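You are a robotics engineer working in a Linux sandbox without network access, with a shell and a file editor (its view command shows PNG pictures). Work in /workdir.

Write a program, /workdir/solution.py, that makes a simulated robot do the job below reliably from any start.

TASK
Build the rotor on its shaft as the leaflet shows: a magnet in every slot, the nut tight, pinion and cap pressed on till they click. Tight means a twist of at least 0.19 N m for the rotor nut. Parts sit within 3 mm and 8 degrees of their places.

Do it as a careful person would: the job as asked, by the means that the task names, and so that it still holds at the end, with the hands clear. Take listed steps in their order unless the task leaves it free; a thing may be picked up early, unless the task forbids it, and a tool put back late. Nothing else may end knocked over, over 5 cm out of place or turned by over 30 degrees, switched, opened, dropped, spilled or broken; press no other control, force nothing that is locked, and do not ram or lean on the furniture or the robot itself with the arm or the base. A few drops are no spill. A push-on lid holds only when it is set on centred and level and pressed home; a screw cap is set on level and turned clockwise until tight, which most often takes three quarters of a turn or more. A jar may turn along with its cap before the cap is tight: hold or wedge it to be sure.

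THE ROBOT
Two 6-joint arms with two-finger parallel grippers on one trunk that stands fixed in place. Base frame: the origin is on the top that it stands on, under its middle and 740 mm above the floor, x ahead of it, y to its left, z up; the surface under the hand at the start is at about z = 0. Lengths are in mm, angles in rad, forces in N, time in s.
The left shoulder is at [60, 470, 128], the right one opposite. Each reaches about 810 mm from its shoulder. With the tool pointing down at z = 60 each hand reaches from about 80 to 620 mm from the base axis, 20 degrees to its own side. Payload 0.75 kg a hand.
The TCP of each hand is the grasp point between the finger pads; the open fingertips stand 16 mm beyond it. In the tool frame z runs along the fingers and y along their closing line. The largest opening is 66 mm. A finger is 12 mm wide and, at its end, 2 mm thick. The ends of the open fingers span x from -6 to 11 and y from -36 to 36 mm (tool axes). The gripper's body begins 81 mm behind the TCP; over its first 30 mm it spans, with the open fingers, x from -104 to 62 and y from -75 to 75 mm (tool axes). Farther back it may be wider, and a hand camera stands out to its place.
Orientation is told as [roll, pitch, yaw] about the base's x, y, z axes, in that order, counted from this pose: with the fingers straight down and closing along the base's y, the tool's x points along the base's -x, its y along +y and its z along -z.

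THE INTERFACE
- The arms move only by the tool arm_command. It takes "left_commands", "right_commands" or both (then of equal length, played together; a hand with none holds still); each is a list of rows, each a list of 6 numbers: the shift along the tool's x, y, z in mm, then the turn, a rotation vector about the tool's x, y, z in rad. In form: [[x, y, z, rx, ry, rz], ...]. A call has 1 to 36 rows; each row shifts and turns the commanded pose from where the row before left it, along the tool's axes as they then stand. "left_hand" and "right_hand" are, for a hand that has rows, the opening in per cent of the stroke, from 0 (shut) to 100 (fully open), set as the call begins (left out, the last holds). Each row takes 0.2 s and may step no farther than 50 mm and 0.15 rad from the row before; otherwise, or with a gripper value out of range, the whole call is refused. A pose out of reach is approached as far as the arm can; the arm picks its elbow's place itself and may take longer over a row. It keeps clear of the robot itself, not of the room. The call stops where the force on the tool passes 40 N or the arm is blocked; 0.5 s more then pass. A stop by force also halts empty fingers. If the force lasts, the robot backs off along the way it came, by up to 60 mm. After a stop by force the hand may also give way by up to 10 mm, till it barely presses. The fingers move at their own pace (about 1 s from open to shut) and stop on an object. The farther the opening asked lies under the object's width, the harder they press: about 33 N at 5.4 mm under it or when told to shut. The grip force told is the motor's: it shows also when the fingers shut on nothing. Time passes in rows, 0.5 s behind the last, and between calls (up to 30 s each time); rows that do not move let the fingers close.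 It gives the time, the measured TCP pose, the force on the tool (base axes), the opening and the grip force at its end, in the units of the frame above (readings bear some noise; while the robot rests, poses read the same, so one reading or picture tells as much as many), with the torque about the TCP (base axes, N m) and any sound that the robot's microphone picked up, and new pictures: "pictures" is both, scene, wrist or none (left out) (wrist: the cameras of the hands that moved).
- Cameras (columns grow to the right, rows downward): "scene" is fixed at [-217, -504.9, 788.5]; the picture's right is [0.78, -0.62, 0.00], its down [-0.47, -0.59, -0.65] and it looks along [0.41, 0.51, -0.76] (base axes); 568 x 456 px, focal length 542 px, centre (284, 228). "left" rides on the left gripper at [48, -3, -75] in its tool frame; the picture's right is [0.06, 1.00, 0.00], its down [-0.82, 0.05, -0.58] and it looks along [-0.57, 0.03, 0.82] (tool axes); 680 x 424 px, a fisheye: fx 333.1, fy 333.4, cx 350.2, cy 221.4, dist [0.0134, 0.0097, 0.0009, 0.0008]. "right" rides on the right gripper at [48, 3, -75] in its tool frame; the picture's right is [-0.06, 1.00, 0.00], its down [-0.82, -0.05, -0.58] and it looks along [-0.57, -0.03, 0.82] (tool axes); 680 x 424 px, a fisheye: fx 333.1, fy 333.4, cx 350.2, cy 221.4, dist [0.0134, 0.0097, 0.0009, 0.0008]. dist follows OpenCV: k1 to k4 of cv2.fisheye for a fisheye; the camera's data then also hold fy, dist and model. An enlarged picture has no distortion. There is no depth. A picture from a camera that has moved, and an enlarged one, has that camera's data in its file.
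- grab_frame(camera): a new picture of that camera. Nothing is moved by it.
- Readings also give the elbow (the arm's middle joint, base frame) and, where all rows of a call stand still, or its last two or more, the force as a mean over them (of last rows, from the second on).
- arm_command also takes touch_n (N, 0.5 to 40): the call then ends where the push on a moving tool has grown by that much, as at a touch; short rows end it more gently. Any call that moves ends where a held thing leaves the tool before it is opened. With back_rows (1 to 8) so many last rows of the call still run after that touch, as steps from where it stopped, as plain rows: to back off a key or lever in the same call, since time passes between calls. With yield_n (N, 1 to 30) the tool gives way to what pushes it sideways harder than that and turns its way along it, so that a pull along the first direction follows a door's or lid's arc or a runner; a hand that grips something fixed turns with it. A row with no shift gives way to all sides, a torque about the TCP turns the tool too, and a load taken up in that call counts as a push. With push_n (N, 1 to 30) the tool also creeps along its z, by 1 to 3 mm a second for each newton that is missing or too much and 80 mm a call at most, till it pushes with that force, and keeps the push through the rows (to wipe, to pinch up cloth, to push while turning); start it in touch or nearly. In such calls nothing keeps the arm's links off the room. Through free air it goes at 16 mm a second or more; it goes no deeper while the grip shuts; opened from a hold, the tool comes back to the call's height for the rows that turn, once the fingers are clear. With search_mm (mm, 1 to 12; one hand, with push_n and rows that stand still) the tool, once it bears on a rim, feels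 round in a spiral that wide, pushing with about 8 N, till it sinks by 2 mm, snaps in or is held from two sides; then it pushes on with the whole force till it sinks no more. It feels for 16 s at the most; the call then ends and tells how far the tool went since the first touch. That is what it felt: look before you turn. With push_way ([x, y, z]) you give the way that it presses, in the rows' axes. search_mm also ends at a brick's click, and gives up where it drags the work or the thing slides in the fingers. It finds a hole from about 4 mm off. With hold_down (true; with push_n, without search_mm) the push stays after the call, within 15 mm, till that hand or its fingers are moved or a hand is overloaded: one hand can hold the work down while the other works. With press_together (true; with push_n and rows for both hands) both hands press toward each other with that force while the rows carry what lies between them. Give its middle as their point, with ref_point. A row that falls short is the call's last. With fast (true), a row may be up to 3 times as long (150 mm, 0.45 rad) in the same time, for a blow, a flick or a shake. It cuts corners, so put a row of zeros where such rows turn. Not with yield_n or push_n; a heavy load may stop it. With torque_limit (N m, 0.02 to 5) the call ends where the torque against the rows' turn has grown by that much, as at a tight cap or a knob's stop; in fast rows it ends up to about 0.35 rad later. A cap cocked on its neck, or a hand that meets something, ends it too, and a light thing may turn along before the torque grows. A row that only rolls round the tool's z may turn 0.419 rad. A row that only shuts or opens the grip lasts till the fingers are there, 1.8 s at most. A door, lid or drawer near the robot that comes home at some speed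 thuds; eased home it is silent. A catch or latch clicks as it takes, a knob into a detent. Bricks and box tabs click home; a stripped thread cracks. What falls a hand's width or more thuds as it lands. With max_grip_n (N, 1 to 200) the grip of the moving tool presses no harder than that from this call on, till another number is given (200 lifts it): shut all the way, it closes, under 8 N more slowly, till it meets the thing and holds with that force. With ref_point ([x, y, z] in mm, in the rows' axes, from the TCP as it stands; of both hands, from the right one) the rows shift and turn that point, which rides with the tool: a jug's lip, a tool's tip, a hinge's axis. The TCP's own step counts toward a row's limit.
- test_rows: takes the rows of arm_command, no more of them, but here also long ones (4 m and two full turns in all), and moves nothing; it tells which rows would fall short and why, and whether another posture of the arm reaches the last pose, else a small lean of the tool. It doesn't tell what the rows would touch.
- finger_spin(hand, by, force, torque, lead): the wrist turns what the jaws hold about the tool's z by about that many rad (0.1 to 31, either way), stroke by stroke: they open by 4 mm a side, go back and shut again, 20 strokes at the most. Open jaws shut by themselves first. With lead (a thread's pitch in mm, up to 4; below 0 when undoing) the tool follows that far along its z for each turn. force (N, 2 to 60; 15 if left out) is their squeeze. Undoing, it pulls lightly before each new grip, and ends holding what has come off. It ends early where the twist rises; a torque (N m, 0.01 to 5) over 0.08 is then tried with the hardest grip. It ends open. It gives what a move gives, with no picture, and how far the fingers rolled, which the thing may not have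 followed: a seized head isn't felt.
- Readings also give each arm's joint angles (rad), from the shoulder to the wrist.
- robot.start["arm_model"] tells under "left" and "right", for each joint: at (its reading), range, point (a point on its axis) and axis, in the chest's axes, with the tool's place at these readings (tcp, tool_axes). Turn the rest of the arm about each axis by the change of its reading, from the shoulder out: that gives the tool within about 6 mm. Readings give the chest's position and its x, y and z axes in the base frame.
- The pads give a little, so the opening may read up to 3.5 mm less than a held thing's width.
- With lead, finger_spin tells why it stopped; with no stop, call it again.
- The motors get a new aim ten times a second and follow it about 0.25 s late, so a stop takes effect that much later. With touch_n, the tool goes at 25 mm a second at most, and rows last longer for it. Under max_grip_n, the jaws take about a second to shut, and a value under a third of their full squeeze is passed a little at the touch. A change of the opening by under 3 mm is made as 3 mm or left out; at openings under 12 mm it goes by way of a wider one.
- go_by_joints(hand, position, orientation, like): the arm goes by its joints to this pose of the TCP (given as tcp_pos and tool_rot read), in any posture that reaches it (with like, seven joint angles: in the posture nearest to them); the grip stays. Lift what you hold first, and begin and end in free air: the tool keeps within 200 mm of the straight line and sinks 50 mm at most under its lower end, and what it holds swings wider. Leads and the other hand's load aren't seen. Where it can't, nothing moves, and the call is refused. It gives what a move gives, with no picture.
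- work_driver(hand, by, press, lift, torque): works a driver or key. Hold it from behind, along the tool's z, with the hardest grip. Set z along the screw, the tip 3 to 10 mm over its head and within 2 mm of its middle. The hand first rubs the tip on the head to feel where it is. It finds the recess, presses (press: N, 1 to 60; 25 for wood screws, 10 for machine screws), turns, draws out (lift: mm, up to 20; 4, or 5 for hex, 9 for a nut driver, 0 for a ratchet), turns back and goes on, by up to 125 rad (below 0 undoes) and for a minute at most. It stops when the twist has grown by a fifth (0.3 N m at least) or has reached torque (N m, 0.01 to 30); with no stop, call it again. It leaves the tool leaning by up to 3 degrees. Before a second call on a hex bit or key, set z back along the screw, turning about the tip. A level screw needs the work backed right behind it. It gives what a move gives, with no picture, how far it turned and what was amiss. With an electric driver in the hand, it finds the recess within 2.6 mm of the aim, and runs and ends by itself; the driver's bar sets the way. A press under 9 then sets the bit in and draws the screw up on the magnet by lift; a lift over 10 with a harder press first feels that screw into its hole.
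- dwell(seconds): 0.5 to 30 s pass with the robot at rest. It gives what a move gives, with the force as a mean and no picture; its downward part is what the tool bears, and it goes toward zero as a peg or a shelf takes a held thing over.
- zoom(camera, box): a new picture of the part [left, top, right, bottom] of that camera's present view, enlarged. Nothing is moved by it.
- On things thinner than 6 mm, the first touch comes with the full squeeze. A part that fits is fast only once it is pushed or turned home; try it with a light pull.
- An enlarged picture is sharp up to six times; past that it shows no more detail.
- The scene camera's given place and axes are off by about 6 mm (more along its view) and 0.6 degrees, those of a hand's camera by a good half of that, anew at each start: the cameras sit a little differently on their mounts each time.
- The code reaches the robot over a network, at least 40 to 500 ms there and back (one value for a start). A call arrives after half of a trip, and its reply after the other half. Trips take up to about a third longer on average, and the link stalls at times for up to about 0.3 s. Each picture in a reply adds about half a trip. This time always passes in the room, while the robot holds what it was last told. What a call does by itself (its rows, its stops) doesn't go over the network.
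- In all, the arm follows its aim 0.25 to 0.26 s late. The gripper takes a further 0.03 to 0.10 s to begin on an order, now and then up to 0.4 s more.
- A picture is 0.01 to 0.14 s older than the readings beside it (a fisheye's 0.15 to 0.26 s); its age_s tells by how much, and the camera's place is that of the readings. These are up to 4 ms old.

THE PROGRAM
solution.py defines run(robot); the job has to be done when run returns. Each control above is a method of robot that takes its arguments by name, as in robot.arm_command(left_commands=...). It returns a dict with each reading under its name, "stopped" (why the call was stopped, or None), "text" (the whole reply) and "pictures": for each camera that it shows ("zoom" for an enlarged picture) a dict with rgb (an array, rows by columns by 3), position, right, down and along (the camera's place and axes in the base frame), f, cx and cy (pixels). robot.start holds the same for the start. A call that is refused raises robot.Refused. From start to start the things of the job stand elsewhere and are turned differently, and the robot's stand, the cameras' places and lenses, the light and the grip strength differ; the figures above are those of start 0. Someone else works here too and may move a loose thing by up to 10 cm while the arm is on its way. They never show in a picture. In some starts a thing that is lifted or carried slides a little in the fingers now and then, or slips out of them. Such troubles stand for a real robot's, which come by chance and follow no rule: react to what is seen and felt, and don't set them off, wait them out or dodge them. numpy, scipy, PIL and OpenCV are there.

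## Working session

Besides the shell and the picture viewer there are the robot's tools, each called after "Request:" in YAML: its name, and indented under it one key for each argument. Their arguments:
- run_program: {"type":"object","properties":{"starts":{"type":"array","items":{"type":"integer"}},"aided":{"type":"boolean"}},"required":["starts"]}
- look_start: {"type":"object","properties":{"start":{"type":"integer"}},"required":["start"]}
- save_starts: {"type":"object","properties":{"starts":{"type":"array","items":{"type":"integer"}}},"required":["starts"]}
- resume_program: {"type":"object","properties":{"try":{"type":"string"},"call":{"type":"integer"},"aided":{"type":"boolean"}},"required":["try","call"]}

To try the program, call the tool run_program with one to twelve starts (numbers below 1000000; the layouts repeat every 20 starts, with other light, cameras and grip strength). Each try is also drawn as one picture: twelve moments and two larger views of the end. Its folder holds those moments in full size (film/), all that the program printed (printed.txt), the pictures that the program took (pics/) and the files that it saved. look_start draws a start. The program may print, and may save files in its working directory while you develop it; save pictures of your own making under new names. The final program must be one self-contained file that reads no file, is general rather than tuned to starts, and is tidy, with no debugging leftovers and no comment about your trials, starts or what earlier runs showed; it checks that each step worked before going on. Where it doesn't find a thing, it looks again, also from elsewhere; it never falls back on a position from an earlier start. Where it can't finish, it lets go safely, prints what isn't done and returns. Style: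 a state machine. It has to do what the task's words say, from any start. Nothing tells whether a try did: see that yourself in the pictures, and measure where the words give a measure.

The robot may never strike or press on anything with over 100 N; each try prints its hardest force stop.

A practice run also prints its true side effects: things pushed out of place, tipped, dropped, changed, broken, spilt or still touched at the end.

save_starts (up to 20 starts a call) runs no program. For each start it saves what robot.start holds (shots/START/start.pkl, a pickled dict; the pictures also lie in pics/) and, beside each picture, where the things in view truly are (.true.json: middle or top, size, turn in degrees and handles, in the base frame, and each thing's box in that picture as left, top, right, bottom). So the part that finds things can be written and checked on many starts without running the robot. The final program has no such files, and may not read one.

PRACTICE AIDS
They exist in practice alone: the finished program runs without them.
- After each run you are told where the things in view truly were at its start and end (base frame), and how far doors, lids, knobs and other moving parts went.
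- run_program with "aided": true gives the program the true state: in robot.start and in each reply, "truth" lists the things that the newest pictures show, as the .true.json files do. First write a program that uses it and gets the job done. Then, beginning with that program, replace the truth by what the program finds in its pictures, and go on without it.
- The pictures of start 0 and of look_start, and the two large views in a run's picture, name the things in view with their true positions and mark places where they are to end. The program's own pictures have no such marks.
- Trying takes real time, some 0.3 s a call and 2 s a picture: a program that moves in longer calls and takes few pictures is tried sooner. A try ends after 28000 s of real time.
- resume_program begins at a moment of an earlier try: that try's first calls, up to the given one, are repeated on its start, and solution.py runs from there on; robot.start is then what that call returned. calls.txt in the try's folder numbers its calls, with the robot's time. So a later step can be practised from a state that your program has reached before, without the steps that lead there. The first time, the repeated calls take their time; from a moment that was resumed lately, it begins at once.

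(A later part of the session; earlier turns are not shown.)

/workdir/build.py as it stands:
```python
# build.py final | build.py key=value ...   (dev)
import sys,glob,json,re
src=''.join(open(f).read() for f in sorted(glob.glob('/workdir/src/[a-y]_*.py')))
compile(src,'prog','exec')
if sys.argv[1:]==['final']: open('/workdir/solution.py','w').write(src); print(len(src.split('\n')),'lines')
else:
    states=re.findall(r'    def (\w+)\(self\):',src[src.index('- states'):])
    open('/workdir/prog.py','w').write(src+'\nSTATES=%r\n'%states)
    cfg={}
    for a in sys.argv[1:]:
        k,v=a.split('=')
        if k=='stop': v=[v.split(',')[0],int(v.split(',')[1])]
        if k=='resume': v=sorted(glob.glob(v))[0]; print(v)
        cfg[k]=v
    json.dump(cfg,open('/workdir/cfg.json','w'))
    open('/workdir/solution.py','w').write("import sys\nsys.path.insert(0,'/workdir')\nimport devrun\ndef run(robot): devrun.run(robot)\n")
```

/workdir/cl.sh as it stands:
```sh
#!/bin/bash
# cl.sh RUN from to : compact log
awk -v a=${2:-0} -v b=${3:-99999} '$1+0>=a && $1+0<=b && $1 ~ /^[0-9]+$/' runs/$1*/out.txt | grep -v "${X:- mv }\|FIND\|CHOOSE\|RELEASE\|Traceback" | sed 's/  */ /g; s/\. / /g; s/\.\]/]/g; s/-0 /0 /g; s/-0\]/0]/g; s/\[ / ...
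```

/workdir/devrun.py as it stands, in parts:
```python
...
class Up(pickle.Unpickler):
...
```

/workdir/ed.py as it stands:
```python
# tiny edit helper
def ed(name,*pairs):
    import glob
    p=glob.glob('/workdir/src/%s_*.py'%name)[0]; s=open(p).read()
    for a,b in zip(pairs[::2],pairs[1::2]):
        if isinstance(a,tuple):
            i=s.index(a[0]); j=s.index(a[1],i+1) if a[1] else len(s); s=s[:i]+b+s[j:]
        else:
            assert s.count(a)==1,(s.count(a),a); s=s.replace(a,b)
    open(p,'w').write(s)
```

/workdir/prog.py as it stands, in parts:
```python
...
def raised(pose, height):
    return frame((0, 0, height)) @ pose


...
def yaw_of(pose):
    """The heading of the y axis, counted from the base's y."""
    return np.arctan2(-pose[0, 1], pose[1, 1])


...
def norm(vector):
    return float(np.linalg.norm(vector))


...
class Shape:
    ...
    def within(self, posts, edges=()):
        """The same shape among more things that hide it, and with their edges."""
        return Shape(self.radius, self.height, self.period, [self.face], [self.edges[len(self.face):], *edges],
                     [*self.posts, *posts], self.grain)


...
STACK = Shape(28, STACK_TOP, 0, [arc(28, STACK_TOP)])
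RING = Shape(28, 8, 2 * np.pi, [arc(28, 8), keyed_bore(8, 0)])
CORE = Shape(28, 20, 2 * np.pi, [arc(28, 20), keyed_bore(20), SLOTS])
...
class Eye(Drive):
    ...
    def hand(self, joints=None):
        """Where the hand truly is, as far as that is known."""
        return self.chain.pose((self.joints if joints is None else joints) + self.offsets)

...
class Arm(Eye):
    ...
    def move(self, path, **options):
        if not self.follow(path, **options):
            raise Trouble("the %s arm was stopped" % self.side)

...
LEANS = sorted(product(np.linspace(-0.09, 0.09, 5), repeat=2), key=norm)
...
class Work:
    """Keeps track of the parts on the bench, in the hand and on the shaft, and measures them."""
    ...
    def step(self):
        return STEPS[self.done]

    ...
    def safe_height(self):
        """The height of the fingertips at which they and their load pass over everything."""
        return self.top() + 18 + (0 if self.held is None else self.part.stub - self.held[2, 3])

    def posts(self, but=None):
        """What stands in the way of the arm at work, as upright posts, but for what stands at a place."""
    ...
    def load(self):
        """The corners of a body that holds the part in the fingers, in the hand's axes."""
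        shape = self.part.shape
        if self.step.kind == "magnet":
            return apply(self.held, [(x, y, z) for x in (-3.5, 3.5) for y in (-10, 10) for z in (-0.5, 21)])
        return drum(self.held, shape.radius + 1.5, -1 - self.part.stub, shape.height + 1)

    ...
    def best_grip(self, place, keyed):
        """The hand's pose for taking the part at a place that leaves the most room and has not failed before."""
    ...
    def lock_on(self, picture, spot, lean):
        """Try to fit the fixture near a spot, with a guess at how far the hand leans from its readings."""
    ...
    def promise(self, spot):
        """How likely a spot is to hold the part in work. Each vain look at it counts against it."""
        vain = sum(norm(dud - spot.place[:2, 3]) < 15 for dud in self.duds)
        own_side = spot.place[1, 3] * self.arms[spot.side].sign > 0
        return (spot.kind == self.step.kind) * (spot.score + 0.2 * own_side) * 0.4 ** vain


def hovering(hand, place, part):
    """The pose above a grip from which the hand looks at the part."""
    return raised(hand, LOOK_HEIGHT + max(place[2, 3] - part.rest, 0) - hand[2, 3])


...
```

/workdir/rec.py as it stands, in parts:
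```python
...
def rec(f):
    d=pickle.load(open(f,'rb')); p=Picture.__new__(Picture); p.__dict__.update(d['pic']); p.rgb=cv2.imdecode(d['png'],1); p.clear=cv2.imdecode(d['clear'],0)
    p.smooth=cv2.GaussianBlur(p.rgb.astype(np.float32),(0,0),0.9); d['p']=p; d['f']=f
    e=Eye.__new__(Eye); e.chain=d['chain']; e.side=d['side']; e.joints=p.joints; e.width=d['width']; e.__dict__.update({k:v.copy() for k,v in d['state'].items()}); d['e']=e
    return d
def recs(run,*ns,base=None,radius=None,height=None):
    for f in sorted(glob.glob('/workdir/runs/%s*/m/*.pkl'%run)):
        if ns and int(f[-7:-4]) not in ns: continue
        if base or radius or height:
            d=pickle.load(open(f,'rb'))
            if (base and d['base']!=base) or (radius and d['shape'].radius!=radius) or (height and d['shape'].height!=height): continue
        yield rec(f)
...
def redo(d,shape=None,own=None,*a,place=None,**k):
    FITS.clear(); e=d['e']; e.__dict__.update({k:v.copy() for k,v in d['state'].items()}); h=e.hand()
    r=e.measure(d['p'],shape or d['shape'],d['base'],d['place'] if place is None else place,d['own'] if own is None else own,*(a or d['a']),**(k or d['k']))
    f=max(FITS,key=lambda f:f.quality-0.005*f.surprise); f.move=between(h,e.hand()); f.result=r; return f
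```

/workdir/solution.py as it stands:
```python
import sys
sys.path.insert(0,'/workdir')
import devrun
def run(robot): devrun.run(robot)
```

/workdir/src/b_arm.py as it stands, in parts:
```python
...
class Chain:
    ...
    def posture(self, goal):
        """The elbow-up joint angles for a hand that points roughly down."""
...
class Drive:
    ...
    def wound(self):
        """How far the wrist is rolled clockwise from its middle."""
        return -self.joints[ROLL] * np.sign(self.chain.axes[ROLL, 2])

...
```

```bash
cd /workdir && python3 - <<'E'
from rec import *
import devrun,traceback
job=devrun.Up(open('runs/036_start50/ck/0553_find_18.pkl','rb')).load()[1]
a=job.arm; place=job.spot.place; print(place[:3,3])
goal=hovering(job.best_grip(place,False),place,job.part); print(goal[:3,3],yaw_of(goal),a.posture(goal),job.safe_height(),a.chain.rest)
now=a.hand()
for z in (0,20,50,100,160):
    for p in (now,goal):
        try: print(z,a.posture(raised(p,z)))
        except Trouble as e: print(z,e, a.chain.posture(raised(p,z)))
E
```

```text
[ 17. -90.   0.]
[ 14.4 -88.5  62. ] 2.617993877991494 [ 1.57  1.02  0.41  0.21  1.78 -2.04] 164.6 [0.95 0.65 0.47 0.   2.03 0.95]
0 [ 0.69  0.09  2.24  0.29  0.63 -1.08]
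0 [ 1.57  1.02  0.41  0.21  1.78 -2.04]
20 [ 0.69  0.04  2.21  0.26  0.69 -1.05]Traceback (most recent call last):
  File "<stdin>", line 9, in <module>
  File "/workdir/prog.py", line 775, in posture
    joints = self.chain.posture(pose) - self.offsets
             ~~~~~~~~~~~~~~~~~~^^^^^^
  File "/workdir/prog.py", line 143, in posture
    joints = self.solve(goal, seed)
  File "/workdir/prog.py", line 134, in solve
    raise Trouble("a pose is out of reach")
prog.Trouble: a pose is out of reach

During handling of the above exception, another exception occurred:

Traceback (most recent call last):
  File "<stdin>", line 10, in <module>
  File "/workdir/prog.py", line 143, in posture
    joints = self.solve(goal, seed)
  File "/workdir/prog.py", line 134, in solve
    raise Trouble("a pose is out of reach")
prog.Trouble: a pose is out of reach
```

```bash
cd /workdir && python3 - <<'E'
from ed import ed
ed('h','''        return (spot.kind == self.step.kind) * (spot.score + 0.2 * own_side) * 0.4 ** vain''',
'''        return (spot.kind == self.step.kind) * spot.score * (1.2 if own_side else 1) * 0.6 ** vain''')
ed('i','self.promise(spot) < 0.15:','self.promise(spot) < max(0.5 - 0.15 * self.tries["survey"], 0.1):',
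'''            if place is None:
                return "choose" if''','''            if place is None:
                self.duds.append(self.duds[-1])
                return "choose" if''')
E
python3 build.py; cat > /tmp/t.py <<'E'
from rec import *
import copy
for run in ('036_start50','036_start45','036_start56','036_start57','034_start34','034_start38'):
    out=[]
    for d in recs(run,radius=59):
        if len(d['shape'].posts)<8: continue
        s=copy.copy(d['shape']); s.face,s.level=STACK.face,STACK.level
        a=redo(d); b=redo(d,s)
        out.append('%s %.2f/%.2f v%.1f d%.1f'%(d['f'][-7:-4],a.quality,b.quality,b.seen,norm(a.move[:3]-b.move[:3])))
    print(run,' | '.join(out))
out=[]
for run in ('036','034'):
  for d in recs(run,radius=28,base='fixture'):
    if d['shape'].height not in (8,20) or not d['shape'].period: continue
    s=(RING if d['shape'].height==8 else CORE).within([(11.2,*d['shape'].posts[0][1:])])
    a=redo(d); b=redo(d,s)
    out.append('%d %.2f/%.2f z%.1f/%.1f'%(s.height,a.quality,b.quality,*(np.nan if f.result is None else f.result[2,3]-d['place'][2,3] for f in (a,b))))
print(' | '.join(out))
E
python3 - < /tmp/t.py
```

```text
036_start50 152 0.79/0.79 v0.9 d0.0 | 154 0.99/0.99 v0.6 d0.0 | 156 0.81/0.81 v0.9 d0.0 | 158 0.99/0.99 v0.6 d0.0 | 175 0.97/0.97 v0.9 d0.0 | 177 0.96/0.96 v0.4 d0.0 | 183 0.37/0.91 v0.6 d2.5 | 185 0.00/0.97 v0.6 d2.2 | 187 0.00/0.96 v0.6 d1.9 | 191 0.34/0.95 v0.6 d2.0 | 193 0.00/0.95 v0.6 d2.0 | 195 0.00/0.97 v0.6 d1.8 | 199 0.00/0.98 v0.6 d1.9 | 201 0.00/0.97 v0.6 d1.7
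036_start45 147 0.83/0.83 v0.8 d0.0 | 149 0.98/0.98 v0.6 d0.0 | 164 0.95/0.95 v1.0 d0.0 | 166 1.00/1.00 v0.4 d0.0 | 173 0.00/0.95 v0.6 d1.1 | 175 0.00/0.97 v0.6 d1.0 | 177 0.00/0.97 v0.6 d1.1 | 185 0.97/0.97 v0.6 d0.0 | 187 0.98/0.98 v0.5 d0.0 | 193 0.95/0.95 v1.0 d0.0 | 195 0.99/1.00 v0.7 d0.0
036_start56 167 0.83/0.83 v0.9 d0.0 | 169 0.98/0.97 v0.6 d0.0 | 184 0.89/0.89 v0.9 d0.0 | 186 0.99/0.99 v0.4 d0.0 | 188 0.98/0.98 v0.4 d0.0 | 194 0.97/0.97 v0.6 d0.0 | 196 0.95/0.95 v0.5 d0.0
036_start57 169 0.84/0.84 v0.9 d0.0 | 171 0.95/0.95 v0.6 d0.0 | 186 0.97/0.97 v0.9 d0.0 | 188 0.99/0.99 v0.4 d0.0 | 195 0.97/0.97 v0.6 d0.0 | 197 0.98/0.98 v0.5 d0.0 | 203 0.93/0.93 v0.9 d0.0 | 205 0.99/0.99 v0.6 d0.0
034_start34 154 0.94/0.94 v0.9 d0.0 | 156 0.96/0.96 v0.6 d0.0 | 171 0.94/0.94 v0.9 d0.0 | 173 0.99/0.99 v0.4 d0.0 | 179 0.97/0.97 v0.6 d0.0 | 181 0.95/0.95 v0.5 d0.0 | 187 0.94/0.94 v1.0 d0.0 | 189 0.97/0.97 v0.7 d0.0 | 191 0.97/0.97 v0.7 d0.0
034_start38 140 0.69/0.70 v1.0 d0.0 | 142 0.99/0.99 v0.6 d0.0 | 157 0.95/0.95 v1.0 d0.0 | 160 0.98/0.98 v0.4 d0.0 | 162 1.00/1.00 v0.4 d0.0 | 168 0.93/0.93 v0.7 d0.0 | 170 0.84/0.84 v0.5 d0.0 | 172 0.92/0.92 v0.7 d0.0 | 174 0.87/0.87 v0.5 d0.0 | 180 0.94/0.94 v0.9 d0.0 | 182 0.99/1.00 v0.7 d0.0 | 184 0.98/0.98 v0.7 d0.0
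8 0.97/1.00 z-0.5/-0.4 | 20 0.94/0.95 z-0.9/-0.9 | 20 0.98/0.98 z-1.4/-1.4 | 8 0.99/1.00 z-0.4/-0.3 | 8 0.88/1.00 z-1.7/-1.7 | 20 0.97/0.97 z-0.5/-0.5 | 20 0.95/0.94 z-0.6/-0.6 | 8 0.95/1.00 z0.1/0.1 | 8 0.85/1.00 z-0.9/-0.8 | 20 0.99/0.99 z-0.5/-0.5 | 20 0.94/0.96 z-3.0/-3.0 | 8 1.00/1.00 z-0.1/-0.1 | 8 0.89/1.00 z-3.0/-2.9 | 20 0.96/0.96 z-1.4/-1.4 | 20 0.93/0.92 z-1.5/-1.5 | 8 0.93/1.00 z0.1/0.1 | 8 0.90/0.98 z-0.6/-0.6 | 20 0.98/0.98 z-0.4/-0.4 | 20 0.97/0.98 z-0.8/-0.8 | 8 0.95/0.99 z-0.3/-0.3 | 8 1.00/1.00 z-1.8/-1.7 | 20 0.96/0.96 z-2.3/-2.2 | 20 0.97/0.97 z-2.0/-2.0 | 8 0.93/1.00 z-0.2/-0.2 | 8 0.89/1.00 z-2.1/-2.1 | 20 0.95/0.97 z-2.8/-2.7 | 20 0.97/0.98 z-1.7/-1.7 | 8 0.96/1.00 z-0.6/-0.6 | 8 0.89/1.00 z-1.1/-1.1 | 20 0.95/0.97 z-1.6/-1.6 | 20 0.98/0.97 z-0.3/-0.3 | 8 0.92/1.00 z-0.5/-0.4 | 20 0.95/0.98 z-1.0/-1.0 | 20 0.94/0.96 z-0.1/-0.1 | 8 0.88/1.00 z-1.9/-1.9 | 20 0.99/0.99 z-1.8/-1.8 | 20 0.97/0.99 z-0.6/-0.6 | 8 1.00/1.00 z-1.2/-1.2 | 8 0.98/1.00 z-0.3/-0.3 | 20 0.92/0.96 z-1.3/-1.3 | 20 0.98/0.98 z-1.7/-1.7 | 8 0.95/0.99 z-0.1/-0.1
```

```bash
cd /workdir && cat > /tmp/t.py <<'E'
from rec import *
import time
for run in sorted(glob.glob('runs/03[1-6]_*')):
    fs=sorted(glob.glob(run+'/m/*.pkl'))[:30]; last=None; out=[]
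    for f in fs:
        d=pickle.load(open(f,'rb'))
        if last=='hand10' and d['shape'].radius==59:
            d=rec(f); w=Work.__new__(Work); w.arm=d['e']; spot=d['e'].fixture[:2,3]+[8,-8]; t=time.time()
            for i,lean in enumerate(LEANS):
                if w.lock_on(d['p'],spot,lean): break
            else: i=-1
            out.append((i,round(FITS[-1].quality,2),round(time.time()-t,1),np.round(w.arm.offsets[3:5],2).tolist()))
        last=d['base']+'%g'%d['shape'].radius
    print(run[5:],out)
E
python3 - < /tmp/t.py
```

```text
031_start31 [(0, np.float64(0.16), 0.2, [0.02, -0.02]), (0, np.float64(0.1), 0.2, [-0.04, -0.01])]
031_start32 [(0, np.float64(0.2), 0.2, [0.06, 0.03]), (0, np.float64(0.18), 0.2, [0.02, 0.0])]
031_start33 [(0, np.float64(0.16), 0.2, [-0.03, -0.03]), (0, np.float64(0.2), 0.2, [0.03, 0.01])]
032_start33 []
033_start32 []
034_start34 [(0, np.float64(0.14), 0.2, [-0.05, 0.02]), (0, np.float64(0.2), 0.2, [0.03, 0.0])]
034_start35 [(0, np.float64(0.14), 0.2, [-0.02, -0.04]), (0, np.float64(0.16), 0.2, [0.0, -0.01])]
034_start36 [(0, np.float64(0.15), 0.2, [0.01, 0.02]), (0, np.float64(0.12), 0.2, [-0.02, -0.02])]
034_start37 [(0, np.float64(0.13), 0.2, [-0.04, -0.0]), (0, np.float64(0.23), 0.2, [0.08, -0.01])]
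034_start38 [(0, np.float64(0.2), 0.2, [-0.03, -0.02]), (0, np.float64(0.18), 0.2, [-0.02, 0.02])]
034_start39 [(0, np.float64(0.11), 0.2, [0.01, 0.01]), (0, np.float64(0.21), 0.2, [-0.02, -0.01])]
035_start37 []
036_start41 [(0, np.float64(0.17), 0.2, [-0.04, 0.06]), (0, np.float64(0.15), 0.2, [0.02, -0.01])]
036_start45 [(0, np.float64(0.18), 0.2, [-0.03, -0.01]), (0, np.float64(0.12), 0.2, [-0.06, -0.02])]
036_start50 [(1, np.float64(0.17), 0.3, [0.02, -0.05]), (0, np.float64(0.11), 0.2, [0.01, 0.05])]
036_start53 [(0, np.float64(0.13), 0.2, [-0.04, -0.03]), (0, np.float64(0.19), 0.2, [0.03, 0.01])]
036_start56 [(0, np.float64(0.14), 0.2, [0.01, 0.02]), (0, np.float64(0.19), 0.2, [-0.03, -0.03])]
036_start57 [(0, np.float64(0.21), 0.2, [-0.04, -0.0]), (2, np.float64(0.17), 0.5, [0.07, -0.01])]
```

```bash
cd /workdir
python3 build.py resume='runs/036_start56/ck/0578_inspect*' && cat cfg.json
```

```text
runs/036_start56/ck/0578_inspect_18.pkl
{"resume": "runs/036_start56/ck/0578_inspect_18.pkl"}
```

Request:
resume_program:
  try: "036_start56"
  call: 578

```text
start 56: the program ran to its end; ended at 1350 s after 64 calls; force stops 0; side effects: none; picture: runs/037_start56/film.png
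truly, at the start (base frame, mm): brass end ring middle [85.0, 108.0, 4.0], turned 163.0 degrees; brass end ring middle [48.0, 324.0, 4.0], turned -175.0 degrees; slotted rotor core middle [212.0, 179.0, 10.0], turned 176.0 degrees; slotted rotor core middle [179.0, 289.0, 10.0], turned -178.0 degrees; rotor magnet middle [80.0, -89.0, 16.0], turned -86.0 degrees; rotor magnet middle [83.0, -125.0, 16.0], turned -86.0 degrees; rotor magnet middle [85.0, -161.0, 16.0], turned -86.0 degrees; rotor magnet middle [88.0, -197.0, 16.0], turned -86.0 degrees; rotor magnet middle [90.0, -232.0, 16.0], turned -86.0 degrees; rotor magnet middle [92.0, -268.0, 16.0], turned -86.0 degrees; rotor magnet middle [146.0, -84.0, 16.0], turned -86.0 degrees; rotor magnet middle [149.0, -120.0, 16.0], turned -86.0 degrees; rotor magnet middle [151.0, -156.0, 16.0], turned -86.0 degrees; rotor magnet middle [153.0, -192.0, 16.0], turned -86.0 degrees; rotor magnet middle [156.0, -228.0, 16.0], turned -86.0 degrees; rotor magnet middle [158.0, -264.0, 16.0], turned -86.0 degrees
truly, at the end (base frame, mm): brass end ring middle [200.0, 40.0, 98.0], turned 180.0 degrees; brass end ring middle [200.0, 40.0, 50.0], turned 179.0 degrees; slotted rotor core middle [200.0, 40.0, 64.0], turned -179.0 degrees; slotted rotor core middle [200.0, 40.0, 84.0], turned 179.0 degrees; rotor magnet middle [181.0, 50.0, 64.0], turned 151.0 degrees; rotor magnet middle [199.0, 61.0, 64.0], turned 91.0 degrees; rotor magnet middle [217.0, 50.0, 64.0], turned 31.0 degrees; rotor magnet middle [218.0, 30.0, 64.0], turned -31.0 degrees; rotor magnet middle [200.0, 19.0, 64.0], turned -90.0 degrees; rotor magnet middle [181.0, 29.0, 64.0], turned -149.0 degrees; rotor magnet middle [182.0, 50.0, 84.0],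 turned -31.0 degrees; rotor magnet middle [201.0, 60.0, 84.0], turned 89.0 degrees; rotor magnet middle [219.0, 50.0, 84.0], turned 29.0 degrees; rotor magnet middle [218.0, 29.0, 84.0], turned -31.0 degrees; rotor magnet middle [200.0, 19.0, 84.0], turned -91.0 degrees; rotor magnet middle [182.0, 30.0, 84.0], turned -151.0 degrees
```

```bash
cd /workdir && python3 sm.py 037 | cut -c1-500; W=170 ./cl.sh 037 578 620; ls runs/037_start56 runs/037_start56/film
```

```text
037_start56
 18 bea @578/0s F001:f0.39 z15.4 PRESS@580 z2.4 PRESS@589 z-0.2
 19 cap @601/1264s m(-0.6,0.1) su6 sh1 z1.3 PRESS@620 z1.2 PRESS@631 <637:arm_command None heard: snap> z0.2
 20  @640/1341s FINISH@640
 578 0.0 INSPECT 18 bearing
 580 1224.7 see 001 l fixture r15 q0.39 v1.00 s6 FAIL
 580 1224.7 see 002 l fixture r15 q0.95 v1.00 s0 hand[-0.1 0 -0.1 0 0.4 0 ] own[0 0.1 1.5 -25.4 -3 -2.8]
 580 1224.7 = check [-0.01 0.08 15.45 -0.27 -0.07 0 ]
 580 1224.7 PRESS 18 bearing
 587 1241.0 INSPECT 18 bearing
 589 1243.0 see 003 l fixture r15 q0.90 v0.83 s1 hand[-0.2 0.4 -0.5 0.4 1.5 0.7] own[0 0 2.4 5.1 -0.8 0 ]
 589 1243.0 = check [0.03 0.03 2.37 0.01 0 0 ]
 589 1243.0 PRESS 18 bearing
 599 1262.5 INSPECT 18 bearing
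 601 1264.6 see 004 l fixture r15 q0.88 v0.88 s0 hand[-0.1 0 0 0 0.3 0 ] own[0 0.1 -0.2 -7.9 -4.4 0 ]
 601 1264.6 = check [-0.03 0.08 -0.2 -0.01 0 0 ]
 604 1274.9 see 005 r bench r8.5 q0.97 v1.00 s0 hand[0.1 -0.2 0.3 -0.9 -0.4 -0.2] own[-0.8 1.3 0 -0.1 0 0 ]
 604 1274.9 PICK 19 cap
 609 1284.1 see 006 r hand r8.5 q0.95 v0.63 s0 hand[0 0 0 0 0 0] own[-0.1 0 -0.3 0.1 0 0 ]
 609 1284.1 CARRY 19 cap
 611 1291.8 see 007 r hand r8.5 q0.97 v0.61 s0 hand[0 0 0 0 0 0] own[0 0 0.1 -0.1 0.3 0.1]
 611 1291.8 see 008 r fixture r59 q0.98 v0.81 s0 hand[0 -0.1 0.1 -0.3 -0.3 0.9] own[0 0 0 0 0 0]
 611 1291.8 ENTER 19 cap
 615 1298.0 see 009 r hand r8.5 q0.95 v0.61 s0 hand[0 0 0 0 0 0] own[0 0 0 -0.1 0.4 0.1]
 615 1298.0 see 010 r fixture r59 q0.95 v0.70 s0 hand[-0.1 0.1 -0.3 0.7 0.1 -0.7] own[0 0 0 0 0 0]
 616 1301.0 = miss [-0.59 0.07]
 616 1301.0 = sunk 5.574
 616 1301.0 LOWER 19 cap
 618 1304.1 = short 1.16
 618 1304.1 INSPECT 19 cap
 620 1306.3 see 011 r fixture r8.5 q0.95 v1.00 s0 hand[0 0.1 0 0.3 0.1 0.1] own[0 -0.1 0.2 6.1 3.6 0 ]
 620 1306.3 = check [-0.04 -0.07 1.34 0.01 0 0 ]
 620 1306.3 PRESS 19 cap
runs/037_start56:
calls.txt
ck
film
film.png
log.pkl
m
out.txt
pics
printed.txt
solution.py

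runs/037_start56/film:
00_0s.png
01_41s.png
02_92s.png
03_135s.png
04_216s.png
05_310s.png
06_485s.png
07_665s.png
08_823s.png
09_966s.png
10_1195s.png
11_1350s.png
```

View /workdir/runs/037_start56/film.png

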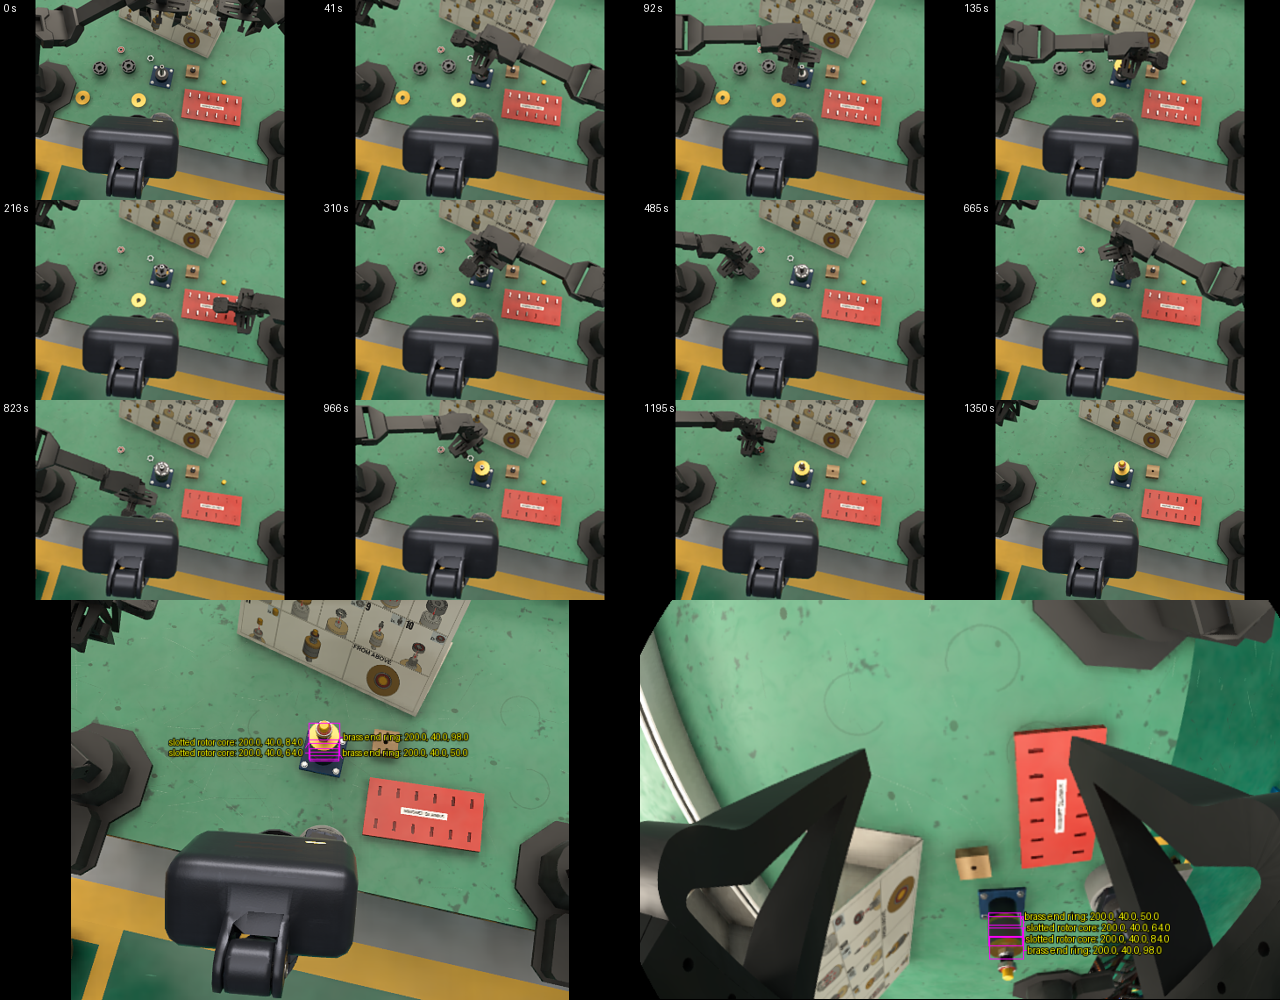

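```bash
cd /workdir && python3 build.py && df -h /workdir | tail -1 && du -sh runs
```

```text
/dev/vda        252G   34G   48G  41% /
32G	runs
```

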